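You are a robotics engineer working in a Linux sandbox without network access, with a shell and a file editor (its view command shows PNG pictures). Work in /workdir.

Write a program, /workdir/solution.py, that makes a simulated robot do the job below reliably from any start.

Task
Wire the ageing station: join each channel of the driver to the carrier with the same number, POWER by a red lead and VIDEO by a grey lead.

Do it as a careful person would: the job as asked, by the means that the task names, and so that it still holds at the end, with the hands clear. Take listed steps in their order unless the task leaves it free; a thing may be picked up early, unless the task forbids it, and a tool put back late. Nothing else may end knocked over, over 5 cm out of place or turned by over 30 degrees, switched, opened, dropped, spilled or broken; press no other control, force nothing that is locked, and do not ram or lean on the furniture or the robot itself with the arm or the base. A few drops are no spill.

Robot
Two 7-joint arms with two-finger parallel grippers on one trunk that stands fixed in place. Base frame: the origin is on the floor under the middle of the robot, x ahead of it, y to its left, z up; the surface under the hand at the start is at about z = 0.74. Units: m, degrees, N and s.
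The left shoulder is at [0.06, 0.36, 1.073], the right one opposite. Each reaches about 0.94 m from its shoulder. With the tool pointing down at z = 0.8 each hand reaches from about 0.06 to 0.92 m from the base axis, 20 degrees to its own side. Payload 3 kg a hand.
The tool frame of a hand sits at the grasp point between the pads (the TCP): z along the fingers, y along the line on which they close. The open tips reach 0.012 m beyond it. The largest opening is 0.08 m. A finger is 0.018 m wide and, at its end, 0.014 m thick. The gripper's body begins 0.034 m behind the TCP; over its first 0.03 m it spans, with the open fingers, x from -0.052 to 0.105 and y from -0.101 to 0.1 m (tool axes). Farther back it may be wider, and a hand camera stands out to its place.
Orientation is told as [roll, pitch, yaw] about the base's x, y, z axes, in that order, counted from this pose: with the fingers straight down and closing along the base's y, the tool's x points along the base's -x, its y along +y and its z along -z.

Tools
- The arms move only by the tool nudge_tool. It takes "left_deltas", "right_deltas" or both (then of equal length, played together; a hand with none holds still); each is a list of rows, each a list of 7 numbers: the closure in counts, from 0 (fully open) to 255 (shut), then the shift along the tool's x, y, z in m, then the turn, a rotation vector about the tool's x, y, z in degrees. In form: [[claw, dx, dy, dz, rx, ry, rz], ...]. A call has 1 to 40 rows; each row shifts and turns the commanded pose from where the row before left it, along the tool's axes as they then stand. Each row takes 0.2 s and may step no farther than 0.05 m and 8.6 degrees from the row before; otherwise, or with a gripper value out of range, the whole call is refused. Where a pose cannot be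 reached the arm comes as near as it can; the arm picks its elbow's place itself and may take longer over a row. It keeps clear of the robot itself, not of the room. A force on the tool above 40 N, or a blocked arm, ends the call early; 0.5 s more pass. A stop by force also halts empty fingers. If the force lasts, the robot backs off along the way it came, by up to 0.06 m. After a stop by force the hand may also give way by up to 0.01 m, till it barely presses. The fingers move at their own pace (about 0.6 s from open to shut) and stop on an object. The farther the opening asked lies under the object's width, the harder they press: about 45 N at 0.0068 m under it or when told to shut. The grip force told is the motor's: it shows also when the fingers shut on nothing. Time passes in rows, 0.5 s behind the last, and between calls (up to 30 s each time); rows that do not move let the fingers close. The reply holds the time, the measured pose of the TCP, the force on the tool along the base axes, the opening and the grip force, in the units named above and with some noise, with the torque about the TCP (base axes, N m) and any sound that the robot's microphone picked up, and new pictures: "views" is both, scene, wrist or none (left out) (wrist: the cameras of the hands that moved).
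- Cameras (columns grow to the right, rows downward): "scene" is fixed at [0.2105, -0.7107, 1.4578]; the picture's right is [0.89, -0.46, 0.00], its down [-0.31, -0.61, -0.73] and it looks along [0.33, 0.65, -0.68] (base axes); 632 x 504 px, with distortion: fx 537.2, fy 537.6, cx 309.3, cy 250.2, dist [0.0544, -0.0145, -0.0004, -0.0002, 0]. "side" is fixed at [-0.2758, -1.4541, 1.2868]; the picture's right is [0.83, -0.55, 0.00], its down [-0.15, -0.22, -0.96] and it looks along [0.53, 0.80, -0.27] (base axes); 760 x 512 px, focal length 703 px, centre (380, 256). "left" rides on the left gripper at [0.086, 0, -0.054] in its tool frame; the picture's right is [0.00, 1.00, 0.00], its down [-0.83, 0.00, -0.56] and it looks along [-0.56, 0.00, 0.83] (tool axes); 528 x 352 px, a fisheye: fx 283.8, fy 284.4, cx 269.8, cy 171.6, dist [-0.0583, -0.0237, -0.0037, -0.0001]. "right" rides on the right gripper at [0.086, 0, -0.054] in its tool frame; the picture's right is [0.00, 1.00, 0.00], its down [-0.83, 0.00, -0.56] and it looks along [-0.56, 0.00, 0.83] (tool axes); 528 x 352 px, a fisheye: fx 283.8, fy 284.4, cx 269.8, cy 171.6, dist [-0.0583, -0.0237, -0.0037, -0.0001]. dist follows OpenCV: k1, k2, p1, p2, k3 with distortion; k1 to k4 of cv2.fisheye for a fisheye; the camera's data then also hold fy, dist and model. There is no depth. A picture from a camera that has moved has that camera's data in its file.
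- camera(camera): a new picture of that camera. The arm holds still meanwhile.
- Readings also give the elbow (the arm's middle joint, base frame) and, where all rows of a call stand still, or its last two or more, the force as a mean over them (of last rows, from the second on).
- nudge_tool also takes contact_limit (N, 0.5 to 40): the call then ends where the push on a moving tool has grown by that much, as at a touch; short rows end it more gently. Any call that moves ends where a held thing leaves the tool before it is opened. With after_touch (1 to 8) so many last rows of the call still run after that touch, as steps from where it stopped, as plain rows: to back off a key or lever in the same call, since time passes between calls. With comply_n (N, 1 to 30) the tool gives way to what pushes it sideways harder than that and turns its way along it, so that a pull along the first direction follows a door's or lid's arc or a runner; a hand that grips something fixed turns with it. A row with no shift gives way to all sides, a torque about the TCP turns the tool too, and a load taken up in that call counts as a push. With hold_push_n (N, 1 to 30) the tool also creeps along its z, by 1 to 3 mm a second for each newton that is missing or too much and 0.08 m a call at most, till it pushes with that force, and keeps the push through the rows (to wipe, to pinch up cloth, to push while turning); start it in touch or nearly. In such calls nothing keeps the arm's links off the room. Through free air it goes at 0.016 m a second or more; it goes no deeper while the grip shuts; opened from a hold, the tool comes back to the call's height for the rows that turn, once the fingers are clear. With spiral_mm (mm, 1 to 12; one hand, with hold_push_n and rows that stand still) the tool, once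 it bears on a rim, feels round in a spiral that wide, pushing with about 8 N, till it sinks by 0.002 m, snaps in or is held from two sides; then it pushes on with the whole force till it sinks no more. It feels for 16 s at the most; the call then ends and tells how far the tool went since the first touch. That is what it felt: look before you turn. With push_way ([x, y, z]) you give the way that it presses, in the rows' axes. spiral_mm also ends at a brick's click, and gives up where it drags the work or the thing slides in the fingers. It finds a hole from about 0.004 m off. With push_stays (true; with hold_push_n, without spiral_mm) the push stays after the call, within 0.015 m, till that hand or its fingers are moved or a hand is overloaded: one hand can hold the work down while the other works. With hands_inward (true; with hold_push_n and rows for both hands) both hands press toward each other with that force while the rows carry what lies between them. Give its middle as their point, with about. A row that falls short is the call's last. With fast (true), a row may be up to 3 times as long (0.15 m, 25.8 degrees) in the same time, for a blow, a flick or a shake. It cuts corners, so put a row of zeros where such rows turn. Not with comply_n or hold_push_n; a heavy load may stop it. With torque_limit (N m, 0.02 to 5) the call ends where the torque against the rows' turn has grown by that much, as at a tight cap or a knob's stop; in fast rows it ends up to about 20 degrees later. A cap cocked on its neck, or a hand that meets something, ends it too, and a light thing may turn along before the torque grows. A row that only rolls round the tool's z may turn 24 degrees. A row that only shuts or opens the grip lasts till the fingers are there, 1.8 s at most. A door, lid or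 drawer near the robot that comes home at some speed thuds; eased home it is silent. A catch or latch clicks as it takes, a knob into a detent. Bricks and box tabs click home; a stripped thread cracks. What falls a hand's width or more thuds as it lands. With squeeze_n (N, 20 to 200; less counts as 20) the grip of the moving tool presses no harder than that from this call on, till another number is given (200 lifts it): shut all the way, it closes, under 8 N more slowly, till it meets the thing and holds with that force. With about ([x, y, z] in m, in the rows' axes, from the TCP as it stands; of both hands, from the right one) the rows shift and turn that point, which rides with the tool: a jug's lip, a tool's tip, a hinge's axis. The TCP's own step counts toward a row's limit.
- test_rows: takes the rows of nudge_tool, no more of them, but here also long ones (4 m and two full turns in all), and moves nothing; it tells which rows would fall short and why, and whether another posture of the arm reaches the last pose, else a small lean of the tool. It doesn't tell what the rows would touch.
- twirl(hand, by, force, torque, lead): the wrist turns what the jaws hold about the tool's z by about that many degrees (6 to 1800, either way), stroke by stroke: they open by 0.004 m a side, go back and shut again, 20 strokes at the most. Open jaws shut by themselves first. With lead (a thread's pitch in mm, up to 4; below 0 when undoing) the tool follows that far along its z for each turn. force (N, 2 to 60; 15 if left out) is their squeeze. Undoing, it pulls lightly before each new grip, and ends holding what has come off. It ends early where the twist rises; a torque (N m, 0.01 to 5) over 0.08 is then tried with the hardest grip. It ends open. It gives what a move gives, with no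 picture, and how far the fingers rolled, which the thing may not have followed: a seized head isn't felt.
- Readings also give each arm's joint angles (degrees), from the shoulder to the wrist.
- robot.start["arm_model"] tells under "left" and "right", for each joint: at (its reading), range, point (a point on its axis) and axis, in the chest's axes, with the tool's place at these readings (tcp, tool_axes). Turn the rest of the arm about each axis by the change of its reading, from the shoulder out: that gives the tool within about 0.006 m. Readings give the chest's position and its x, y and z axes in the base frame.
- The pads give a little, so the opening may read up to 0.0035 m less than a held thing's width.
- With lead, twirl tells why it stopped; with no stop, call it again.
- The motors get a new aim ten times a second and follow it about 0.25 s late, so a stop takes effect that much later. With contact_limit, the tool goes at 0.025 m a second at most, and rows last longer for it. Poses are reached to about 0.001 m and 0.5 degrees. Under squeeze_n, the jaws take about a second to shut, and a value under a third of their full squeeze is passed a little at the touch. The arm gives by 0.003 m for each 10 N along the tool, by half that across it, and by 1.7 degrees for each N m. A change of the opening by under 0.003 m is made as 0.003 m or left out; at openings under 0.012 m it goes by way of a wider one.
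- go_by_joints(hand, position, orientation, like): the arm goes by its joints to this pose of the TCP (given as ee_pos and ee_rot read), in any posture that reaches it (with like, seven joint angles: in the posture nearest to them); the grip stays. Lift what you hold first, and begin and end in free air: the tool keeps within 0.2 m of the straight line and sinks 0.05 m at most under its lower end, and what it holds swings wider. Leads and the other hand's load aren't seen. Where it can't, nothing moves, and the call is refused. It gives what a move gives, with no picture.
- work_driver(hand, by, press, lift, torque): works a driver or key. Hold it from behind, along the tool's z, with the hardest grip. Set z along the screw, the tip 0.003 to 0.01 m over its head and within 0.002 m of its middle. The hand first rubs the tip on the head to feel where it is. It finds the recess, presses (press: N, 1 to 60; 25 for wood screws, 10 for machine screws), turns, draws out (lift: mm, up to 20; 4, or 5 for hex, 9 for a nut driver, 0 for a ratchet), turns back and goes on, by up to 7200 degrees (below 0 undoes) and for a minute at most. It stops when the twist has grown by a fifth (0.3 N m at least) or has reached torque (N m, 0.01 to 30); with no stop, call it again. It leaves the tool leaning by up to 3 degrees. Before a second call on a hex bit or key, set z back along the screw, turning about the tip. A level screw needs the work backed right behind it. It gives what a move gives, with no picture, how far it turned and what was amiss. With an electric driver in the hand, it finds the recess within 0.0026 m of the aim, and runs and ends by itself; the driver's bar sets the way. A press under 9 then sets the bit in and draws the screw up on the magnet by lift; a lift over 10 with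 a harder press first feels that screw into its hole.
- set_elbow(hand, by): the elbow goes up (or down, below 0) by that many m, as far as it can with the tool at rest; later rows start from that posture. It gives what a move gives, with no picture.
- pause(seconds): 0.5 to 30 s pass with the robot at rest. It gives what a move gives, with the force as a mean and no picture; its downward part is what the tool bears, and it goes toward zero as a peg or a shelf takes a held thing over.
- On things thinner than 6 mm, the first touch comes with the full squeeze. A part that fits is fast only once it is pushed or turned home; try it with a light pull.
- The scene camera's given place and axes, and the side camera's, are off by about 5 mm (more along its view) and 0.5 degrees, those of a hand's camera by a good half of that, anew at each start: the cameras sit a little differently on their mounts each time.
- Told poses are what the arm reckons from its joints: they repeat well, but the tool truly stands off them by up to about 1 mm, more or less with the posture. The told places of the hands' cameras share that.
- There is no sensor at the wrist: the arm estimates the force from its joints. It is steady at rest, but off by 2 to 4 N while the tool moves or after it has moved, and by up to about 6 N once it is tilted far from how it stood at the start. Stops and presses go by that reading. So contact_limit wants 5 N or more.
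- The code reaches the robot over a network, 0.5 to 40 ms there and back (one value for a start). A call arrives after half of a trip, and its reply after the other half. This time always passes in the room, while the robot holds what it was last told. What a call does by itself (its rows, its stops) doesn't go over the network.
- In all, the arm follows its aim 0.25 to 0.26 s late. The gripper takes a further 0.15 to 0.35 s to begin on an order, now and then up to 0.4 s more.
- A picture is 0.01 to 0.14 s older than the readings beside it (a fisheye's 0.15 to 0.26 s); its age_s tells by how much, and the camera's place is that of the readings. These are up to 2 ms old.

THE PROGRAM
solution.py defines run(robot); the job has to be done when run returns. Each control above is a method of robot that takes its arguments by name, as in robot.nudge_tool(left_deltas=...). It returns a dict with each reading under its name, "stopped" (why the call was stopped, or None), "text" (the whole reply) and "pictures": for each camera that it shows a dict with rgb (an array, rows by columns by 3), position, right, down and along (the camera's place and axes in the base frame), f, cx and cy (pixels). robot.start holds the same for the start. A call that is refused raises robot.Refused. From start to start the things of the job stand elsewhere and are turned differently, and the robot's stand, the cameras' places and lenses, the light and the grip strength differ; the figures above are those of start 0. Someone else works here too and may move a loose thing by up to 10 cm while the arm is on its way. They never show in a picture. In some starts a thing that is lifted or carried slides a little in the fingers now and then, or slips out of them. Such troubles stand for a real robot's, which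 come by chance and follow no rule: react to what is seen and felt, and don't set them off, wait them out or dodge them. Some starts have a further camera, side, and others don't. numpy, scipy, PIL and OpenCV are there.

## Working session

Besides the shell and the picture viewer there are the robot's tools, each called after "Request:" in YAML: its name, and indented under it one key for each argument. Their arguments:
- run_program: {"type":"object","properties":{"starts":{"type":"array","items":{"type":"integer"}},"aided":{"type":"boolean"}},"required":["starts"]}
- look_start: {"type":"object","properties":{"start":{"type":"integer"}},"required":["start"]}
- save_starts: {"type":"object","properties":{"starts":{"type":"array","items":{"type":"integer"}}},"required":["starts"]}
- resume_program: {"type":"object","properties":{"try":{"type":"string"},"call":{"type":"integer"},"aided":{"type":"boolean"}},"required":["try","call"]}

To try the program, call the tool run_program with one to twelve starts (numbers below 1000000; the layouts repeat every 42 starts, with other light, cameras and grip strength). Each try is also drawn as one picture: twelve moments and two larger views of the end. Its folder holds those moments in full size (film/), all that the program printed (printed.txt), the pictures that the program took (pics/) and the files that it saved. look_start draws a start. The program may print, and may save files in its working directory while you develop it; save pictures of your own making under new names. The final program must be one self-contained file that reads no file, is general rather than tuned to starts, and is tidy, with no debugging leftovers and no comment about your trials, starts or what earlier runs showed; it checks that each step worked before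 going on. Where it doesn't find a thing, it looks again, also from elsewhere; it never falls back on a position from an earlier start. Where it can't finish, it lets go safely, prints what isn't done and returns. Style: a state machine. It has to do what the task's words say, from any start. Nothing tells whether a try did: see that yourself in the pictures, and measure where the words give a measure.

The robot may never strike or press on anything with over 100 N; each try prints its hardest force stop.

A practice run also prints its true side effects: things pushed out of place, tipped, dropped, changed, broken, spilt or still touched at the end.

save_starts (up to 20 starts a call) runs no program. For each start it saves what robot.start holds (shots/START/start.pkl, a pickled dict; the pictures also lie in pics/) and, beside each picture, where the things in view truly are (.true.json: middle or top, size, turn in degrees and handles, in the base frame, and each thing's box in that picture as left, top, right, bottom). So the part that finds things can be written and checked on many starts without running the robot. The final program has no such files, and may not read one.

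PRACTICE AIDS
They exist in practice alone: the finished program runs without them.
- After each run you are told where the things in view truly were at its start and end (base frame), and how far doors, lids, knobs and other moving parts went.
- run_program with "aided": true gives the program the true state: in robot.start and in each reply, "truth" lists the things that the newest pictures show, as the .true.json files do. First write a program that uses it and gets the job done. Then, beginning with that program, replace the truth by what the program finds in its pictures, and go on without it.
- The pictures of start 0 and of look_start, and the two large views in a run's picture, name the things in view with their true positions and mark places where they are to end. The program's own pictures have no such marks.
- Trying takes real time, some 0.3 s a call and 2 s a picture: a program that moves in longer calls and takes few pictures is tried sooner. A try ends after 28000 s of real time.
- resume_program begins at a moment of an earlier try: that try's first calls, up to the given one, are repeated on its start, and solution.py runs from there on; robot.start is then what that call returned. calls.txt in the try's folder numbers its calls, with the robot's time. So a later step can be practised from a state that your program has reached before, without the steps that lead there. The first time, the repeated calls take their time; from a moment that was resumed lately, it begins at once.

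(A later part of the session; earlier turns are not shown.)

Request:
run_program:
  starts: [109,118,117,102,48,54,55,59,61,69,71]

```text
start 109: the program ran to its end; ended at 1581 s after 995 calls; force stops 0; side effects: none; picture: runs/024_start109/film.png
truly, at the start (base frame, m): red lead middle [0.745, 0.332, 0.743]; red plug middle [0.848, 0.356, 0.746], turned -89.0 degrees; red plug middle [0.849, 0.31, 0.746], turned -89.0 degrees; red lead middle [0.58, 0.125, 0.743]; red plug middle [0.684, 0.109, 0.746], turned -110.0 degrees; red plug middle [0.667, 0.065, 0.746], turned -108.0 degrees; red lead middle [0.644, -0.157, 0.744]; red plug middle [0.739, -0.11, 0.746], turned -79.0 degrees; red plug middle [0.747, -0.155, 0.746], turned -79.0 degrees; red lead middle [0.584, -0.369, 0.743]; red plug middle [0.666, -0.301, 0.746], turned -63.0 degrees; red plug middle [0.687, -0.342, 0.746], turned -63.0 degrees; grey lead middle [0.575, 0.156, 0.745]; grey plug middle [0.676, 0.2, 0.746], turned -77.0 degrees; grey plug middle [0.681, 0.153, 0.746], turned -78.0 degrees; grey lead middle [0.592, -0.066, 0.743]
truly, at the end (base frame, m): red lead middle [0.693, 0.143, 0.764]; red plug middle [0.779, 0.254, 0.776], turned -90.0 degrees; red plug middle [0.779, 0.035, 0.776], turned -90.0 degrees; red lead middle [0.686, 0.06, 0.756]; red plug middle [0.779, 0.144, 0.776], turned -90.0 degrees; red plug middle [0.779, -0.025, 0.776], turned -89.0 degrees; red lead middle [0.704, -0.129, 0.766]; red plug middle [0.778, -0.085, 0.776], turned -92.0 degrees; red plug middle [0.779, -0.24, 0.776], turned 103.0 degrees; red lead middle [0.69, -0.247, 0.762]; red plug middle [0.778, -0.145, 0.776], turned -90.0 degrees; red plug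 middle [0.779, -0.35, 0.776], turned -91.0 degrees; grey lead middle [0.69, 0.107, 0.762]; grey plug middle [0.78, 0.21, 0.776], turned -90.0 degrees; grey plug middle [0.78, 0.005, 0.776], turned -91.0 degrees; grey lead middle [0.685, -0.2, 0.762]
seated 16 {'overview': 6, 'pick': 17, 'carry': 17, 'pull_free': 5, 'tow': 2, 'let_go': 3, 'slide': 3, 'feel': 2, 'withdraw': 1, 'put_down': 1}

start 118: the program ran to its end; ended at 1033 s after 686 calls; force stops 0; side effects: none; picture: runs/024_start118/film.png
truly, at the start (base frame, m): red lead middle [0.532, 0.18, 0.743]; red plug middle [0.635, 0.207, 0.746], turned -87.0 degrees; red plug middle [0.637, 0.161, 0.746], turned -87.0 degrees; red lead middle [0.59, 0.032, 0.743]; red plug middle [0.696, 0.045, 0.746], turned -96.0 degrees; red plug middle [0.691, -0.001, 0.746], turned -96.0 degrees; red lead middle [0.627, -0.203, 0.743]; red plug middle [0.725, -0.162, 0.746], turned -80.0 degrees; red plug middle [0.734, -0.208, 0.746], turned -80.0 degrees; red lead middle [0.574, -0.372, 0.743]; red plug middle [0.678, -0.349, 0.746], turned -90.0 degrees; red plug middle [0.678, -0.395, 0.746], turned -90.0 degrees; grey lead middle [0.633, 0.142, 0.743]; grey plug middle [0.737, 0.176, 0.746], turned -105.0 degrees; grey plug middle [0.726, 0.132, 0.746], turned -105.0 degrees; grey lead middle [0.58, -0.148, 0.743]
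truly, at the end (base frame, m): red lead middle [0.693, 0.094, 0.765]; red plug middle [0.779, 0.204, 0.776], turned -90.0 degrees; red plug middle [0.779, -0.015, 0.776], turned -91.0 degrees; red lead middle [0.685, 0.009, 0.759]; red plug middle [0.779, 0.094, 0.776], turned -90.0 degrees; red plug middle [0.778, -0.076, 0.776], turned -88.0 degrees; red lead middle [0.683, -0.211, 0.76]; red plug middle [0.778, -0.135, 0.776], turned -91.0 degrees; red plug middle [0.779, -0.29, 0.776], turned -90.0 degrees; red lead middle [0.69, -0.297, 0.762]; red plug middle [0.779, -0.195, 0.776], turned -90.0 degrees; red plug middle [0.779, -0.4, 0.776], turned -90.0 degrees; grey lead middle [0.695, 0.048, 0.764]; grey plug middle [0.78, 0.16, 0.776], turned -90.0 degrees; grey plug middle [0.78, -0.046, 0.776], turned -89.0 degrees; grey lead middle [0.683, -0.028, 0.76]
seated 16 {'overview': 2, 'pick': 16, 'carry': 16, 'feel': 1}

start 117: the program ran to its end; ended at 1095 s after 732 calls; force stops 0; side effects: none; picture: runs/024_start117/film.png
truly, at the start (base frame, m): red lead middle [0.518, 0.389, 0.743]; red plug middle [0.622, 0.368, 0.746], turned -114.0 degrees; red plug middle [0.604, 0.326, 0.746], turned -114.0 degrees; red lead middle [0.419, 0.11, 0.744]; red plug middle [0.525, 0.13, 0.746], turned -91.0 degrees; red plug middle [0.52, 0.083, 0.746], turned -89.0 degrees; red lead middle [0.456, -0.113, 0.743]; red plug middle [0.538, -0.045, 0.746], turned -63.0 degrees; red plug middle [0.559, -0.086, 0.746], turned -63.0 degrees; red lead middle [0.361, -0.209, 0.742]; red plug middle [0.465, -0.207, 0.746], turned -104.0 degrees; red plug middle [0.458, -0.256, 0.746], turned -104.0 degrees; grey lead middle [0.429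, 0.142, 0.743]; grey plug middle [0.502, 0.221, 0.746], turned -55.0 degrees; grey plug middle [0.529, 0.183, 0.746], turned -55.0 degrees; grey lead middle [0.492, 0.044, 0.743]
truly, at the end (base frame, m): red lead middle [0.543, 0.194, 0.764]; red plug middle [0.629, 0.304, 0.776], turned -90.0 degrees; red plug middle [0.629, 0.085, 0.776], turned -90.0 degrees; red lead middle [0.535, 0.108, 0.76]; red plug middle [0.629, 0.194, 0.776], turned -89.0 degrees; red plug middle [0.629, 0.024, 0.776], turned -88.0 degrees; red lead middle [0.533, -0.111, 0.759]; red plug middle [0.628, -0.035, 0.776], turned -92.0 degrees; red plug middle [0.629, -0.19, 0.776], turned -90.0 degrees; red lead middle [0.541, -0.205, 0.76]; red plug middle [0.628, -0.096, 0.776], turned -87.0 degrees; red plug middle [0.629, -0.3, 0.776], turned -90.0 degrees; grey lead middle [0.54, 0.158, 0.762]; grey plug middle [0.63, 0.26, 0.776], turned -90.0 degrees; grey plug middle [0.63, 0.055, 0.776], turned -91.0 degrees; grey lead middle [0.534, 0.066, 0.759]
seated 16 {'overview': 2, 'pick': 16, 'carry': 16, 'pull_free': 2, 'tow': 1, 'let_go': 1, 'slide': 1}

start 102: the program ran to its end; ended at 1405 s after 895 calls; force stops 2, the hardest at 40 N; side effects: none; picture: runs/024_start102/film.png
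truly, at the start (base frame, m): red lead middle [0.63, 0.248, 0.743]; red plug middle [0.717, 0.309, 0.746], turned -68.0 degrees; red plug middle [0.734, 0.266, 0.746], turned -68.0 degrees; red lead middle [0.462, 0.023, 0.743]; red plug middle [0.565, 0.048, 0.746], turned -89.0 degrees; red plug middle [0.566, 0.002, 0.746], turned -89.0 degrees; red lead middle [0.477, -0.164, 0.743]; red plug middle [0.583, -0.156, 0.746], turned -99.0 degrees; red plug middle [0.576, -0.202, 0.746], turned -99.0 degrees; red lead middle [0.471, -0.386, 0.743]; red plug middle [0.571, -0.352, 0.746], turned -84.0 degrees; red plug middle [0.576, -0.398, 0.746], turned -84.0 degrees; grey lead middle [0.471, 0.091, 0.743]; grey plug middle [0.563, 0.147, 0.746], turned -71.0 degrees; grey plug middle [0.578, 0.104, 0.746], turned -71.0 degrees; grey lead middle [0.547, -0.035, 0.743]
truly, at the end (base frame, m): red lead middle [0.593, 0.095, 0.766]; red plug middle [0.679, 0.204, 0.777], turned -90.0 degrees; red plug middle [0.679, -0.015, 0.776], turned -91.0 degrees; red lead middle [0.585, 0.0, 0.76]; red plug middle [0.679, 0.094, 0.776], turned -89.0 degrees; red plug middle [0.678, -0.075, 0.775], turned -89.0 degrees; red lead middle [0.583, -0.209, 0.759]; red plug middle [0.678, -0.135, 0.776], turned -90.0 degrees; red plug middle [0.679, -0.29, 0.776], turned -90.0 degrees; red lead middle [0.59, -0.296, 0.763]; red plug middle [0.679, -0.195, 0.776], turned -91.0 degrees; red plug middle [0.679, -0.4, 0.776], turned -91.0 degrees; grey lead middle [0.59, 0.058, 0.763]; grey plug middle [0.68, 0.16, 0.776], turned -90.0 degrees; grey plug middle [0.68, -0.045, 0.776], turned -91.0 degrees; grey lead middle [0.585, -0.023, 0.759]
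seated 16 {'overview': 2, 'pick': 17, 'carry': 16, 'pull_free': 7, 'slide': 5, 'tow': 2, 'let_go': 3, 'feel': 1}

start 48: the program ran to its end; ended at 991 s after 677 calls; force stops 0; side effects: none; picture: runs/024_start48/film.png
truly, at the start (base frame, m): red lead middle [0.513, 0.235, 0.742]; red plug middle [0.615, 0.265, 0.746], turned -86.0 degrees; red plug middle [0.618, 0.219, 0.746], turned -86.0 degrees; red lead middle [0.596, 0.116, 0.743]; red plug middle [0.699, 0.091, 0.746], turned -116.0 degrees; red plug middle [0.679, 0.05, 0.746], turned -116.0 degrees; red lead middle [0.559, -0.088, 0.743]; red plug middle [0.665, -0.077, 0.746], turned -96.0 degrees; red plug middle [0.66, -0.123, 0.746], turned -97.0 degrees; red lead middle [0.531, -0.262, 0.743]; red plug middle [0.629, -0.22, 0.746], turned -80.0 degrees; red plug middle [0.637, -0.266, 0.746], turned -79.0 degrees; grey lead middle [0.616, 0.197, 0.744]; grey plug middle [0.719, 0.221, 0.746], turned -88.0 degrees; grey plug middle [0.721, 0.175, 0.746], turned -88.0 degrees; grey lead middle [0.626, -0.075, 0.744]
truly, at the end (base frame, m): red lead middle [0.693, 0.145, 0.765]; red plug middle [0.779, 0.254, 0.776], turned -90.0 degrees; red plug middle [0.779, 0.035, 0.776], turned -90.0 degrees; red lead middle [0.685, 0.058, 0.759]; red plug middle [0.779, 0.144, 0.776], turned -90.0 degrees; red plug middle [0.779, -0.026, 0.776], turned -88.0 degrees; red lead middle [0.682, -0.163, 0.762]; red plug middle [0.779, -0.085, 0.776], turned -90.0 degrees; red plug middle [0.779, -0.24, 0.776], turned -91.0 degrees; red lead middle [0.69, -0.239, 0.762]; red plug middle [0.778, -0.144, 0.776], turned -92.0 degrees; red plug middle [0.778, -0.349, 0.776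], turned -93.0 degrees; grey lead middle [0.69, 0.108, 0.763]; grey plug middle [0.78, 0.21, 0.776], turned -90.0 degrees; grey plug middle [0.78, 0.004, 0.776], turned -89.0 degrees; grey lead middle [0.683, 0.023, 0.76]
seated 16 {'overview': 2, 'pick': 16, 'carry': 16}

start 54: the program ran to its end; ended at 1016 s after 679 calls; force stops 0; side effects: none; picture: runs/024_start54/film.png
truly, at the start (base frame, m): red lead middle [0.604, 0.334, 0.743]; red plug middle [0.705, 0.301, 0.746], turned -121.0 degrees; red plug middle [0.682, 0.261, 0.746], turned -121.0 degrees; red lead middle [0.557, 0.07, 0.744]; red plug middle [0.656, 0.107, 0.746], turned -83.0 degrees; red plug middle [0.662, 0.061, 0.746], turned -82.0 degrees; red lead middle [0.567, -0.084, 0.743]; red plug middle [0.673, -0.093, 0.746], turned -108.0 degrees; red plug middle [0.659, -0.137, 0.746], turned -108.0 degrees; red lead middle [0.568, -0.274, 0.743]; red plug middle [0.667, -0.272, 0.746], turned -103.0 degrees; red plug middle [0.67, -0.319, 0.746], turned -107.0 degrees; grey lead middle [0.639, 0.058, 0.743]; grey plug middle [0.745, 0.079, 0.746], turned -92.0 degrees; grey plug middle [0.743, 0.033, 0.746], turned -92.0 degrees; grey lead middle [0.651, -0.066, 0.743]
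truly, at the end (base frame, m): red lead middle [0.693, 0.144, 0.762]; red plug middle [0.779, 0.254, 0.776], turned -90.0 degrees; red plug middle [0.779, 0.035, 0.776], turned -91.0 degrees; red lead middle [0.685, 0.06, 0.758]; red plug middle [0.779, 0.144, 0.776], turned -90.0 degrees; red plug middle [0.778, -0.024, 0.776], turned -93.0 degrees; red lead middle [0.683, -0.163, 0.76]; red plug middle [0.779, -0.085, 0.776], turned -90.0 degrees; red plug middle [0.779, -0.24, 0.776], turned -90.0 degrees; red lead middle [0.69, -0.247, 0.763]; red plug middle [0.779, -0.145, 0.776], turned -90.0 degrees; red plug middle [0.779, -0.35, 0.776], turned -91.0 degrees; grey lead middle [0.691, 0.106, 0.761]; grey plug middle [0.781, 0.21, 0.776], turned -90.0 degrees; grey plug middle [0.78, 0.005, 0.776], turned -91.0 degrees; grey lead middle [0.689, 0.04, 0.765]
seated 16 {'overview': 2, 'pick': 16, 'carry': 16, 'feel': 1}

start 55: the program ran to its end; ended at 1030 s after 693 calls; force stops 1, the hardest at 40 N; side effects: none; picture: runs/024_start55/film.png
truly, at the start (base frame, m): red lead middle [0.512, 0.398, 0.742]; red plug middle [0.617, 0.382, 0.746], turned -111.0 degrees; red plug middle [0.6, 0.339, 0.746], turned -111.0 degrees; red lead middle [0.587, 0.198, 0.743]; red plug middle [0.693, 0.201, 0.746], turned -101.0 degrees; red plug middle [0.684, 0.156, 0.746], turned -101.0 degrees; red lead middle [0.585, -0.044, 0.743]; red plug middle [0.686, -0.017, 0.746], turned -83.0 degrees; red plug middle [0.69, -0.054, 0.746], turned -89.0 degrees; red lead middle [0.538, -0.159, 0.743]; red plug middle [0.643, -0.173, 0.746], turned -110.0 degrees; red plug middle [0.627, -0.216, 0.746], turned -110.0 degrees; grey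 lead middle [0.64, 0.316, 0.743]; grey plug middle [0.745, 0.353, 0.746], turned -98.0 degrees; grey plug middle [0.738, 0.308, 0.746], turned -98.0 degrees; grey lead middle [0.627, 0.03, 0.743]
truly, at the end (base frame, m): red lead middle [0.693, 0.244, 0.765]; red plug middle [0.779, 0.354, 0.776], turned -89.0 degrees; red plug middle [0.779, 0.135, 0.776], turned -90.0 degrees; red lead middle [0.685, -0.054, 0.762]; red plug middle [0.779, 0.015, 0.776], turned -90.0 degrees; red plug middle [0.779, -0.14, 0.776], turned -90.0 degrees; red lead middle [0.684, 0.152, 0.761]; red plug middle [0.778, 0.243, 0.776], turned -88.0 degrees; red plug middle [0.779, 0.075, 0.776], turned -89.0 degrees; red lead middle [0.691, -0.146, 0.761]; red plug middle [0.778, -0.044, 0.776], turned -92.0 degrees; red plug middle [0.779, -0.25, 0.776], turned -90.0 degrees; grey lead middle [0.692, 0.201, 0.763]; grey plug middle [0.78, 0.31, 0.776], turned -90.0 degrees; grey plug middle [0.78, 0.105, 0.776], turned -90.0 degrees; grey lead middle [0.683, 0.122, 0.759]
seated 16 {'overview': 2, 'pick': 16, 'carry': 16, 'feel': 2}

start 59: the program ran to its end; ended at 1248 s after 802 calls; force stops 0; side effects: none; picture: runs/024_start59/film.png
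truly, at the start (base frame, m): red lead middle [0.643, 0.164, 0.743]; red plug middle [0.737, 0.213, 0.746], turned -75.0 degrees; red plug middle [0.749, 0.169, 0.746], turned -75.0 degrees; red lead middle [0.599, -0.036, 0.743]; red plug middle [0.698, 0.002, 0.746], turned -83.0 degrees; red plug middle [0.704, -0.043, 0.746], turned -83.0 degrees; red lead middle [0.621, -0.208, 0.743]; red plug middle [0.727, -0.193, 0.746], turned -94.0 degrees; red plug middle [0.722, -0.238, 0.746], turned -95.0 degrees; red lead middle [0.533, -0.287, 0.744]; red plug middle [0.636, -0.262, 0.746], turned -89.0 degrees; red plug middle [0.637, -0.308, 0.746], turned -90.0 degrees; grey lead middle [0.589, 0.034, 0.743]; grey plug middle [0.672, 0.102, 0.746], turned -62.0 degrees; grey plug middle [0.694, 0.061, 0.746], turned -62.0 degrees; grey lead middle [0.58, -0.151, 0.743]
truly, at the end (base frame, m): red lead middle [0.693, 0.044, 0.764]; red plug middle [0.779, 0.154, 0.776], turned -90.0 degrees; red plug middle [0.779, -0.065, 0.776], turned -91.0 degrees; red lead middle [0.685, -0.041, 0.759]; red plug middle [0.779, 0.044, 0.776], turned -90.0 degrees; red plug middle [0.779, -0.126, 0.776], turned -89.0 degrees; red lead middle [0.682, -0.266, 0.762]; red plug middle [0.779, -0.186, 0.776], turned -89.0 degrees; red plug middle [0.779, -0.34, 0.776], turned -91.0 degrees; red lead middle [0.69, -0.343, 0.762]; red plug middle [0.778, -0.245, 0.776], turned -91.0 degrees; red plug middle [0.778, -0.45, 0.776], turned -92.0 degrees; grey lead middle [0.69, 0.007, 0.763]; grey plug middle [0.78, 0.11, 0.776], turned -90.0 degrees; grey plug middle [0.78, -0.095, 0.776], turned -90.0 degrees; grey lead middle [0.683, -0.079, 0.76]
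seated 16 {'overview': 2, 'pick': 19, 'carry': 17, 'pull_free': 2, 'tow': 2, 'let_go': 5, 'feel': 2, 'withdraw': 1, 'put_down': 1}

start 61: the program ran to its end; ended at 1023 s after 684 calls; force stops 0; side effects: none; picture: runs/024_start61/film.png
truly, at the start (base frame, m): red lead middle [0.632, 0.376, 0.743]; red plug middle [0.731, 0.338, 0.746], turned -123.0 degrees; red plug middle [0.706, 0.3, 0.746], turned -123.0 degrees; red lead middle [0.576, 0.074, 0.744]; red plug middle [0.682, 0.1, 0.746], turned -88.0 degrees; red plug middle [0.675, 0.065, 0.746], turned -79.0 degrees; red lead middle [0.579, -0.098, 0.744]; red plug middle [0.684, -0.082, 0.746], turned -93.0 degrees; red plug middle [0.681, -0.129, 0.746], turned -98.0 degrees; red lead middle [0.533, -0.302, 0.743]; red plug middle [0.634, -0.269, 0.746], turned -85.0 degrees; red plug middle [0.638, -0.315, 0.746], turned -85.0 degrees; grey lead middle [0.565, 0.173, 0.743]; grey plug middle [0.672, 0.182, 0.746], turned -97.0 degrees; grey plug middle [0.666, 0.137, 0.746], turned -97.0 degrees; grey lead middle [0.593, 0.022, 0.744]
truly, at the end (base frame, m): red lead middle [0.693, 0.144, 0.765]; red plug middle [0.778, 0.254, 0.777], turned -90.0 degrees; red plug middle [0.779, 0.035, 0.776], turned -90.0 degrees; red lead middle [0.685, 0.058, 0.759]; red plug middle [0.779, 0.144, 0.776], turned -90.0 degrees; red plug middle [0.778, -0.026, 0.776], turned -88.0 degrees; red lead middle [0.683, -0.162, 0.759]; red plug middle [0.779, -0.085, 0.776], turned -91.0 degrees; red plug middle [0.778, -0.241, 0.776], turned -89.0 degrees; red lead middle [0.691, -0.247, 0.762]; red plug middle [0.779, -0.145, 0.776], turned -91.0 degrees; red plug middle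 [0.779, -0.35, 0.776], turned -90.0 degrees; grey lead middle [0.69, 0.107, 0.763]; grey plug middle [0.781, 0.21, 0.776], turned -90.0 degrees; grey plug middle [0.78, 0.005, 0.776], turned -91.0 degrees; grey lead middle [0.683, 0.023, 0.76]
seated 16 {'overview': 2, 'pick': 16, 'carry': 16, 'feel': 1}

start 69: the program ran to its end; ended at 1065 s after 709 calls; force stops 0; side effects: none; picture: runs/024_start69/film.png
truly, at the start (base frame, m): red lead middle [0.548, 0.227, 0.743]; red plug middle [0.625, 0.3, 0.746], turned -59.0 degrees; red plug middle [0.649, 0.261, 0.746], turned -59.0 degrees; red lead middle [0.559, 0.078, 0.743]; red plug middle [0.664, 0.091, 0.746], turned -96.0 degrees; red plug middle [0.66, 0.045, 0.746], turned -96.0 degrees; red lead middle [0.601, -0.129, 0.743]; red plug middle [0.702, -0.097, 0.746], turned -85.0 degrees; red plug middle [0.706, -0.143, 0.746], turned -85.0 degrees; red lead middle [0.587, -0.352, 0.744]; red plug middle [0.676, -0.294, 0.746], turned -68.0 degrees; red plug middle [0.693, -0.336, 0.746], turned -71.0 degrees; grey lead middle [0.631, 0.182, 0.743]; grey plug middle [0.731, 0.221, 0.746], turned -81.0 degrees; grey plug middle [0.738, 0.176, 0.746], turned -81.0 degrees; grey lead middle [0.629, -0.001, 0.743]
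truly, at the end (base frame, m): red lead middle [0.693, 0.144, 0.764]; red plug middle [0.779, 0.254, 0.776], turned -90.0 degrees; red plug middle [0.779, 0.035, 0.776], turned -90.0 degrees; red lead middle [0.685, 0.058, 0.76]; red plug middle [0.779, 0.144, 0.776], turned -90.0 degrees; red plug middle [0.779, -0.025, 0.776], turned -89.0 degrees; red lead middle [0.683, -0.164, 0.759]; red plug middle [0.779, -0.086, 0.776], turned -88.0 degrees; red plug middle [0.779, -0.24, 0.776], turned -90.0 degrees; red lead middle [0.69, -0.246, 0.762]; red plug middle [0.779, -0.145, 0.776], turned -91.0 degrees; red plug middle [0.779, -0.35, 0.776], turned -91.0 degrees; grey lead middle [0.69, 0.106, 0.762]; grey plug middle [0.78, 0.209, 0.776], turned -88.0 degrees; grey plug middle [0.78, 0.005, 0.776], turned -90.0 degrees; grey lead middle [0.683, 0.023, 0.759]
seated 16 {'overview': 2, 'pick': 16, 'carry': 16, 'feel': 2, 'pull_free': 1, 'tow': 1, 'let_go': 1}

start 71: the program ran to its end; ended at 1092 s after 708 calls; force stops 0; side effects: none; picture: runs/024_start71/film.png
truly, at the start (base frame, m): red lead middle [0.591, 0.28, 0.743]; red plug middle [0.689, 0.32, 0.746], turned -80.0 degrees; red plug middle [0.697, 0.275, 0.746], turned -80.0 degrees; red lead middle [0.564, 0.079, 0.743]; red plug middle [0.668, 0.098, 0.746], turned -92.0 degrees; red plug middle [0.666, 0.053, 0.746], turned -95.0 degrees; red lead middle [0.573, -0.099, 0.743]; red plug middle [0.677, -0.077, 0.746], turned -88.0 degrees; red plug middle [0.677, -0.123, 0.746], turned -92.0 degrees; red lead middle [0.526, -0.274, 0.743]; red plug middle [0.632, -0.265, 0.746], turned -97.0 degrees; red plug middle [0.626, -0.31, 0.746], turned -97.0 degrees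; grey lead middle [0.611, 0.175, 0.743]; grey plug middle [0.71, 0.219, 0.746], turned -77.0 degrees; grey plug middle [0.718, 0.173, 0.746], turned -83.0 degrees; grey lead middle [0.633, -0.023, 0.743]
truly, at the end (base frame, m): red lead middle [0.693, 0.144, 0.764]; red plug middle [0.779, 0.254, 0.776], turned -90.0 degrees; red plug middle [0.779, 0.035, 0.776], turned -91.0 degrees; red lead middle [0.686, 0.059, 0.76]; red plug middle [0.779, 0.144, 0.776], turned -90.0 degrees; red plug middle [0.778, -0.026, 0.776], turned -88.0 degrees; red lead middle [0.683, -0.164, 0.76]; red plug middle [0.778, -0.086, 0.776], turned -88.0 degrees; red plug middle [0.779, -0.24, 0.776], turned -90.0 degrees; red lead middle [0.691, -0.246, 0.761]; red plug middle [0.779, -0.145, 0.776], turned -91.0 degrees; red plug middle [0.779, -0.35, 0.776], turned -91.0 degrees; grey lead middle [0.69, 0.106, 0.762]; grey plug middle [0.78, 0.21, 0.776], turned -89.0 degrees; grey plug middle [0.78, 0.005, 0.776], turned -90.0 degrees; grey lead middle [0.683, 0.022, 0.759]
seated 16 {'overview': 2, 'pick': 16, 'carry': 16, 'pull_free': 1, 'tow': 1, 'let_go': 1, 'feel': 1}
```

```bash
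cd /workdir; ls; wc -l src/*.py; ls -d */ | head -50; cat tmp/brief.sh; cat build.sh
```

```text
build.sh
pics
runs
shots
solution.py
src
start0
tmp
  142 src/a_model.py
  106 src/b_view.py
  121 src/c_hand.py
  102 src/d_rig.py
  246 src/e_survey.py
   62 src/f_cord.py
  368 src/g_grasp.py
  469 src/h_job.py
   66 src/z_dev.py
 1682 total
pics/
runs/
shots/
src/
start0/
tmp/
#!/bin/sh
# brief.sh folder from to
awk -v a=$2 -v b=$3 '{n=($1=="STOP"||$1=="HEARD"||$1=="FOLLOW"||$1=="DROP")?$2+0:$1+0} n>=a&&n<=b' runs/$1/notes.txt | grep -v " survey:\| carry: $\| release: $" | sed 's/ cpu[0-9]*//; s/stopped in row/row/; s/the force on the tool changed by as much.*/contact/; s/the force on the tool passed its limit at/LIMIT/; s/(the readings are.*//; s/ (left hand)//; s/ (right hand)//' | cut -c1-${4:-170} | awk '!/choose/ || (last!=$NF){print} /choose/{last=$NF}'
cat src/[a-z]_*.py > solution.py
```

```bash
cd /workdir; cat src/a_model.py src/b_view.py src/c_hand.py
```

```text
"""Wire the ageing station: driver channel n to carrier n, POWER in red and VIDEO in grey.

The hand cameras find the row of boxes and are calibrated on its sockets. After that all
geometry is in the rig frame: its origin lies on the bench under the middle of the driver's
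front, x runs into the sockets, y to the left and z up. Lengths are in m, angles in degrees.
"""
import collections
import functools
import itertools
from dataclasses import dataclass, replace

import cv2
import numpy as np
from scipy import ndimage, optimize
from scipy.spatial.transform import Rotation

# ---------------------------------------------------------------- the things of the job

COLOURS = RED, GREY = "red", "grey"
BENCH_HEIGHT = 0.74
SOCKET_HEIGHT = 0.036
BOX_HEIGHT, BOX_DEPTH = 0.054, 0.11
SCREEN_HEIGHT, SCREEN_SETBACK = 0.058, 0.05
DRIVER_HALF_WIDTH, CARRIER_HALF_WIDTH = 0.126, 0.046
CARRIER_Y = (0.302, 0.192, -0.192, -0.302)
CHANNEL_Y = (0.09, 0.03, -0.03, -0.09)

# A plug's frame sits in the middle of its body, with x toward the tip.
BODY_HALF = {RED: np.array([0.014, 0.006, 0.006]), GREY: np.array([0.014, 0.008, 0.006])}
TIP_HALF = {RED: np.array([0.00475, 0.00275, 0.00275]), GREY: np.array([0.006, 0.00625, 0.004])}
BOOT_END = 0.024
SEATED_X = -0.014
CORD_LENGTH, CORD_RADIUS = 0.33, 0.002
CELL = 0.001


@dataclass(frozen=True)
class Socket:
    channel: int
    colour: str
    on_driver: bool

    @property
    def y(self):
        centre, half_gap = (CHANNEL_Y, 0.015) if self.on_driver else (CARRIER_Y, 0.022)
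        return centre[self.channel] + (half_gap if self.colour == RED else -half_gap)

    @property
    def mate(self):
        return Socket(self.channel, self.colour, not self.on_driver)

    def __str__(self):
        box = "driver channel" if self.on_driver else "carrier"
        return f"{box} {self.channel + 1} {'POWER' if self.colour == RED else 'VIDEO'}"


SOCKETS = [Socket(*key) for key in itertools.product(range(4), (RED, GREY), (True, False))]
LINKS = [socket for socket in SOCKETS if socket.on_driver]
BOXES = ([((0, -DRIVER_HALF_WIDTH, 0), (BOX_DEPTH, DRIVER_HALF_WIDTH, BOX_HEIGHT))]
         + [((setback, y - CARRIER_HALF_WIDTH, 0), (BOX_DEPTH, y + CARRIER_HALF_WIDTH, top))
            for y in CARRIER_Y
            for setback, top in ((0, BOX_HEIGHT), (SCREEN_SETBACK, SCREEN_HEIGHT))])

# ---------------------------------------------------------------- the robot

FULL_OPENING = 0.08
FINGER_REACH, FINGER_HALF_WIDTH, FINGER_THICKNESS = 0.012, 0.009, 0.014
CAMERA_IN_TOOL = np.array([0.086, 0.0, -0.054])
CAMERA_LEAN = 34.0
CAMERA_BOX = (0.075, -0.016, -0.07), (0.1, 0.016, -0.047)
WRIST_BEHIND_TCP, WRIST_REACH = 0.207, 0.785
FINGERS_DOWN = np.diag([-1.0, 1.0, -1.0, 1.0])


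def gripper_boxes(opening):
    """The two pads, the fingers above them, the palm and the camera, in the tool frame."""
    boxes = []
    for half, inner, outer, top, bottom in ((FINGER_HALF_WIDTH, 0, FINGER_THICKNESS, -0.005, FINGER_REACH),
                                            (0.0105, 0.003, 0.021, -0.015, -0.005),
                                            (0.0105, 0.003, 0.027, -0.034, -0.013)):
        for side in (1, -1):
            low, high = sorted(side * (opening / 2 + np.array([inner, outer])))
            boxes.append(((-half, low, top), (half, high, bottom)))
    return boxes + [((-0.016, -0.101, -0.06), (0.016, 0.101, -0.034)),
                    ((-0.022, -0.101, -0.06), (0.022, 0.101, -0.042)),
                    ((-0.052, -0.03, -0.07), (-0.028, 0.03, -0.043))]


# ---------------------------------------------------------------- geometry

def pose(position=(0, 0, 0), yaw=0.0, pitch=0.0, roll=0.0):
    matrix = np.eye(4)
    matrix[:3, :3] = Rotation.from_euler("xyz", [roll, pitch, yaw], degrees=True).as_matrix()
    matrix[:3, 3] = position
    return matrix


def tool_pose(position=(0, 0, 0), yaw=0.0, pitch=0.0, roll=0.0):
    return pose(position, yaw, pitch, roll) @ FINGERS_DOWN


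def angles(matrix):
    """Yaw, pitch and roll of a pose."""
    return Rotation.from_matrix(matrix[:3, :3]).as_euler("xyz", degrees=True)[::-1]


def shifted(matrix, by):
    moved = matrix.copy()
    moved[:3, 3] += by
    return moved


def at_height(matrix, z):
    return shifted(matrix, (0, 0, z - matrix[2, 3]))


def apply(matrix, points):
    return np.asarray(points) @ matrix[:3, :3].T + matrix[:3, 3]


def separation(a, b):
    """Distance and angle between two poses."""
    turn = Rotation.from_matrix(a[:3, :3].T @ b[:3, :3]).magnitude()
    return np.linalg.norm(a[:3, 3] - b[:3, 3]), np.degrees(turn)


def span(low, high, step):
    return np.linspace(low, high, round((high - low) / step) + 1)


def grid(*axes):
    """All points with a coordinate from each axis; axes of one value are dropped."""
    return np.squeeze(np.stack(np.meshgrid(*axes, indexing="ij", copy=False), -1))


def corners(low, high):
    return np.array(list(itertools.product(*zip(low, high))), float)


def ramp(value, zero, one):
    return np.clip((value - zero) / (one - zero), 0, 1)


# ---------------------------------------------------------------- pictures

@functools.lru_cache(maxsize=4)
def fisheye_rays(shape, fx, fy, cx, cy, dist):
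    """The unit ray of each pixel, in the camera's axes."""
    rows, columns = np.indices(shape)
    x, y = (columns - cx) / fx, (rows - cy) / fy
    radius = np.hypot(x, y) + 1e-9
    table = np.linspace(0, 1.3, 400)
    angle = np.interp(radius, table * np.polyval([*dist[::-1], 1], table ** 2), table)
    scale = np.sin(angle) / radius
    return np.stack([x * scale, y * scale, np.cos(angle)], -1).astype(np.float32)


def disc(radius):
    return cv2.getStructuringElement(cv2.MORPH_ELLIPSE, (2 * radius + 1, 2 * radius + 1))


class View:
    """A hand camera's picture, with the camera's pose in the rig frame."""

    FIELD = 0.95

    def __init__(self, picture, hand):
        self.rgb = picture["rgb"].astype(np.float32)
        self.focal = np.array([picture["f"], picture["fy"]])
        self.centre = np.array([picture["cx"], picture["cy"]])
        self.dist = tuple(picture["dist"])
        self.told = np.eye(4)
        axes = np.transpose([picture["right"], picture["down"], picture["along"]])
        self.told[:3, :3] = Rotation.from_matrix(axes).as_matrix()
        self.told[:3, 3] = picture["position"]
        self.opening = hand.opening
        self.tool = hand.pose
        self.place(hand.frame, hand.mount)

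    def place(self, frame, mount):
        self.pose = np.linalg.inv(frame) @ self.told @ mount
        self.position = self.pose[:3, 3]

    def project(self, points):
        """Column and row of each point; far outside the picture if the lens doesn't see it."""
        local = (np.asarray(points) - self.position) @ self.pose[:3, :3]
        radius = np.hypot(local[..., 0], local[..., 1]) + 1e-9
        angle = np.arctan2(radius, local[..., 2])
        scale = angle * np.polyval([*self.dist[::-1], 1], angle ** 2) / radius
        pixels = local[..., :2] * scale[..., None] * self.focal + self.centre
        return np.where(angle[..., None] < self.FIELD, pixels, -1e3)

    @staticmethod
    def read(image, pixels):
        flat = pixels.reshape(-1, 2).astype(np.float32)
        block = np.resize(flat, (len(flat) // 1024 + 1, 1024, 2))
        values = cv2.remap(image, block, None, cv2.INTER_LINEAR)
        values = values.reshape(-1, *image.shape[2:])[:len(flat)]
        return values.reshape(pixels.shape[:-1] + image.shape[2:])

    def sample(self, image, points):
        return self.read(image, self.project(points))

    def shows(self, points):
        pixels = self.project(points)
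        return np.all((pixels >= 0) & (pixels <= np.subtract(self.rgb.shape[1::-1], 1)))

    def rays(self):
        local = fisheye_rays(self.rgb.shape[:2], *self.focal, *self.centre, self.dist)
        return local @ self.pose[:3, :3].T.astype(np.float32)

    def covered_by(self, boxes, frame=np.eye(4), margin=0.002):
        """The pixels that look at any of these boxes, each given by two corners in a frame."""
        slopes = 1 / (np.moveaxis(self.rays @ np.float32(frame[:3, :3]), -1, 0).copy() + 1e-7)
        origin = apply(np.linalg.inv(frame), self.position)
        covered = False
        for low, high in boxes:
            first = np.float32(low - origin - margin)[:, None, None] * slopes
            second = np.float32(high - origin + margin)[:, None, None] * slopes
            enter, leave = np.minimum(first, second).max(0), np.maximum(first, second).min(0)
            covered = covered | ((enter < leave) & (leave > 0))
        return covered

    def warmth(self):
        """About -0.45 on the green bench, 0 on grey and 0.45 on red."""
        smooth = cv2.GaussianBlur(self.rgb, (0, 0), 0.5)
        return (smooth[..., 0] - smooth[..., 1]) / (smooth[..., 0] + smooth[..., 1] + 2)


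    def layers(self):
        """How surely each pixel shows a red lead, a grey lead and the bare bench, and whether it
        tells at all: the boxes, the gripper and the floor beyond the bench don't."""
        hidden = (self.covered_by(BOXES) | self.covered_by(gripper_boxes(self.opening), self.tool)
                  | (self.rays @ self.pose[:3, 2] < np.cos(self.FIELD)))
        red, solid = ramp(self.warmth, 0.05, 0.3), ramp(self.warmth, -0.27, -0.08)
        floor = cv2.morphologyEx(np.uint8((solid > 0.5) | hidden), cv2.MORPH_OPEN, disc(24))
        telling = ~hidden & ~cv2.dilate(floor & ~hidden, disc(2)).astype(bool)
        bench_light = np.median(self.rgb[telling & (solid < 0.5), 0])
        solid = solid * ramp(self.rgb[..., 0], bench_light, 2 * bench_light)
        grey = np.minimum(solid, 1 - cv2.dilate(red, disc(2)))
        return np.float32(np.dstack([red, grey, 1 - solid, telling]) * telling[..., None])

    def soft_layers(self):
        return cv2.GaussianBlur(self.layers, (0, 0), 1.0)

# ---------------------------------------------------------------- the hands

class Hand:
    """One arm. It takes and tells poses in the rig frame, as its own camera has measured it."""

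    def __init__(self, robot, name):
        self.robot, self.name = robot, name
        self.side = 1 if name == "left" else -1
        self.forget_rig()
        self.note(robot.start)
        self.base_aim = self.base_pose
        self.claw = self.counts(self.opening)
        chest = np.array(robot.start["chest position"])
        self.shoulder = chest + robot.start["arm_model"][name]["point"][1]
        self.home = tool_pose(self.shoulder + (0.36, 0.16 * self.side, -0.02))

    def forget_rig(self):
        self.frame = pose((0, 0, BENCH_HEIGHT))
        self.mount = np.eye(4)
        self.carrier_offsets = np.zeros((4, 3))

    @staticmethod
    def counts(opening):
        return int(np.clip(round(255 * (1 - opening / FULL_OPENING)), 0, 255))

    def note(self, reply):
        roll, pitch, yaw = reply[f"{self.name}_ee_rot"]
        self.base_pose = tool_pose(reply[f"{self.name}_ee_pos"], yaw, pitch, roll)
        self.force = np.array(reply[f"{self.name}_wrist_force"]) @ self.frame[:3, :3]
        self.opening = reply[f"{self.name}_gripper_width"]
        self.snapped = "snap" in reply["text"]

    @property
    def pose(self):
        return np.linalg.inv(self.frame) @ self.base_pose

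    @property
    def aim(self):
        return np.linalg.inv(self.frame) @ self.base_aim

    def socket_position(self, socket):
        offset = 0 if socket.on_driver else self.carrier_offsets[socket.channel]
        return np.array([0, socket.y, SOCKET_HEIGHT]) + offset

    def spare_reach(self, tool):
        """How much farther the arm could stretch at this pose of the tool."""
        wrist = apply(self.frame @ tool, (0, 0, -WRIST_BEHIND_TCP))
        return WRIST_REACH - np.linalg.norm(wrist - self.shoulder)

    def move(self, *waypoints, step=0.04, turn=8.0, opening=None, rest=0, **options):
        """Go through the waypoints in straight lines. Tells whether nothing stopped the hand."""
        if opening is not None:
            self.claw = self.counts(opening)
        path = [self.base_aim]
        for waypoint in waypoints:
            start, goal = path[-1], self.frame @ waypoint
            distance, angle = separation(start, goal)
            count = int(np.ceil(max(distance / step, angle / turn, 1e-6) - 1e-9))
            spin = Rotation.from_matrix(start[:3, :3].T @ goal[:3, :3]).as_rotvec()
            for share in np.arange(1, count + 1) / count:
                between = shifted(start, share * (goal - start)[:3, 3])
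                between[:3, :3] = start[:3, :3] @ Rotation.from_rotvec(share * spin).as_matrix()
                path.append(between)
        path += path[-1:] * rest
        return all(self.play(path[i:i + 41], options) for i in range(0, len(path) - 1, 40))

    def play(self, path, options):
        rows = []
        for before, after in zip(path, path[1:]):
            delta = np.linalg.inv(before) @ after
            spin = Rotation.from_matrix(delta[:3, :3]).as_rotvec(degrees=True)
            rows.append([self.claw, *map(float, delta[:3, 3]), *map(float, spin)])
        reply = self.robot.nudge_tool(**{f"{self.name}_deltas": rows}, **options)
        self.note(reply)
        self.base_aim = self.base_pose if reply["stopped"] else path[-1]
        return not reply["stopped"]

    def trim(self):
        """Count the next move from where the hand is, so that it makes up for the arm's error."""
        self.base_aim = self.base_pose

    def travel(self, *waypoints, tolerance=0.003, **options):
        """Move through free air and make sure that the hand has arrived."""
        for _ in range(3):
            if not self.move(*waypoints, **options):
                return False
            distance, angle = separation(self.pose, waypoints[-1])
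            if distance < tolerance and angle < 1.5:
                return True
            self.trim()
            waypoints = waypoints[-1:]
        return False

    def fly(self, goal, **options):
        """Go to a pose by a way that stays above the boxes and the leads."""
        height = max(0.11, min(self.aim[2, 3], goal[2, 3]))
        way = [at_height(end, height) for end in (self.aim, goal) if end[2, 3] < height]
        return self.travel(*way, goal, **options)

    def park(self):
        if separation(self.base_pose, self.home)[0] > 0.01:
            self.fly(np.linalg.inv(self.frame) @ self.home, tolerance=0.01)

    def look(self):
        """A picture, once the arm has been still for longer than the picture is old."""
        self.note(self.robot.pause(seconds=0.6))
        return View(self.robot.camera(camera=self.name)["pictures"][self.name], self)

    def look_at(self, target, distance, tilt, lead=0.0, yaw=0.0, roll=0.0):
        """Look at a point along a line tilted from the vertical, with the camera's axis a further
        `lead` ahead. Where the arm is too short for that, the line is tilted more."""
        for tilt in np.arange(tilt, 66, 3.0):
            sight = pose(yaw=yaw, pitch=-tilt)[:3, 2]
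            goal = tool_pose(target + distance * sight, yaw, CAMERA_LEAN - tilt - lead, roll)
            goal = goal @ pose(-CAMERA_IN_TOOL)
            if self.spare_reach(goal) > 0:
                self.fly(goal, opening=FULL_OPENING)
                return self.look()
        return None
```

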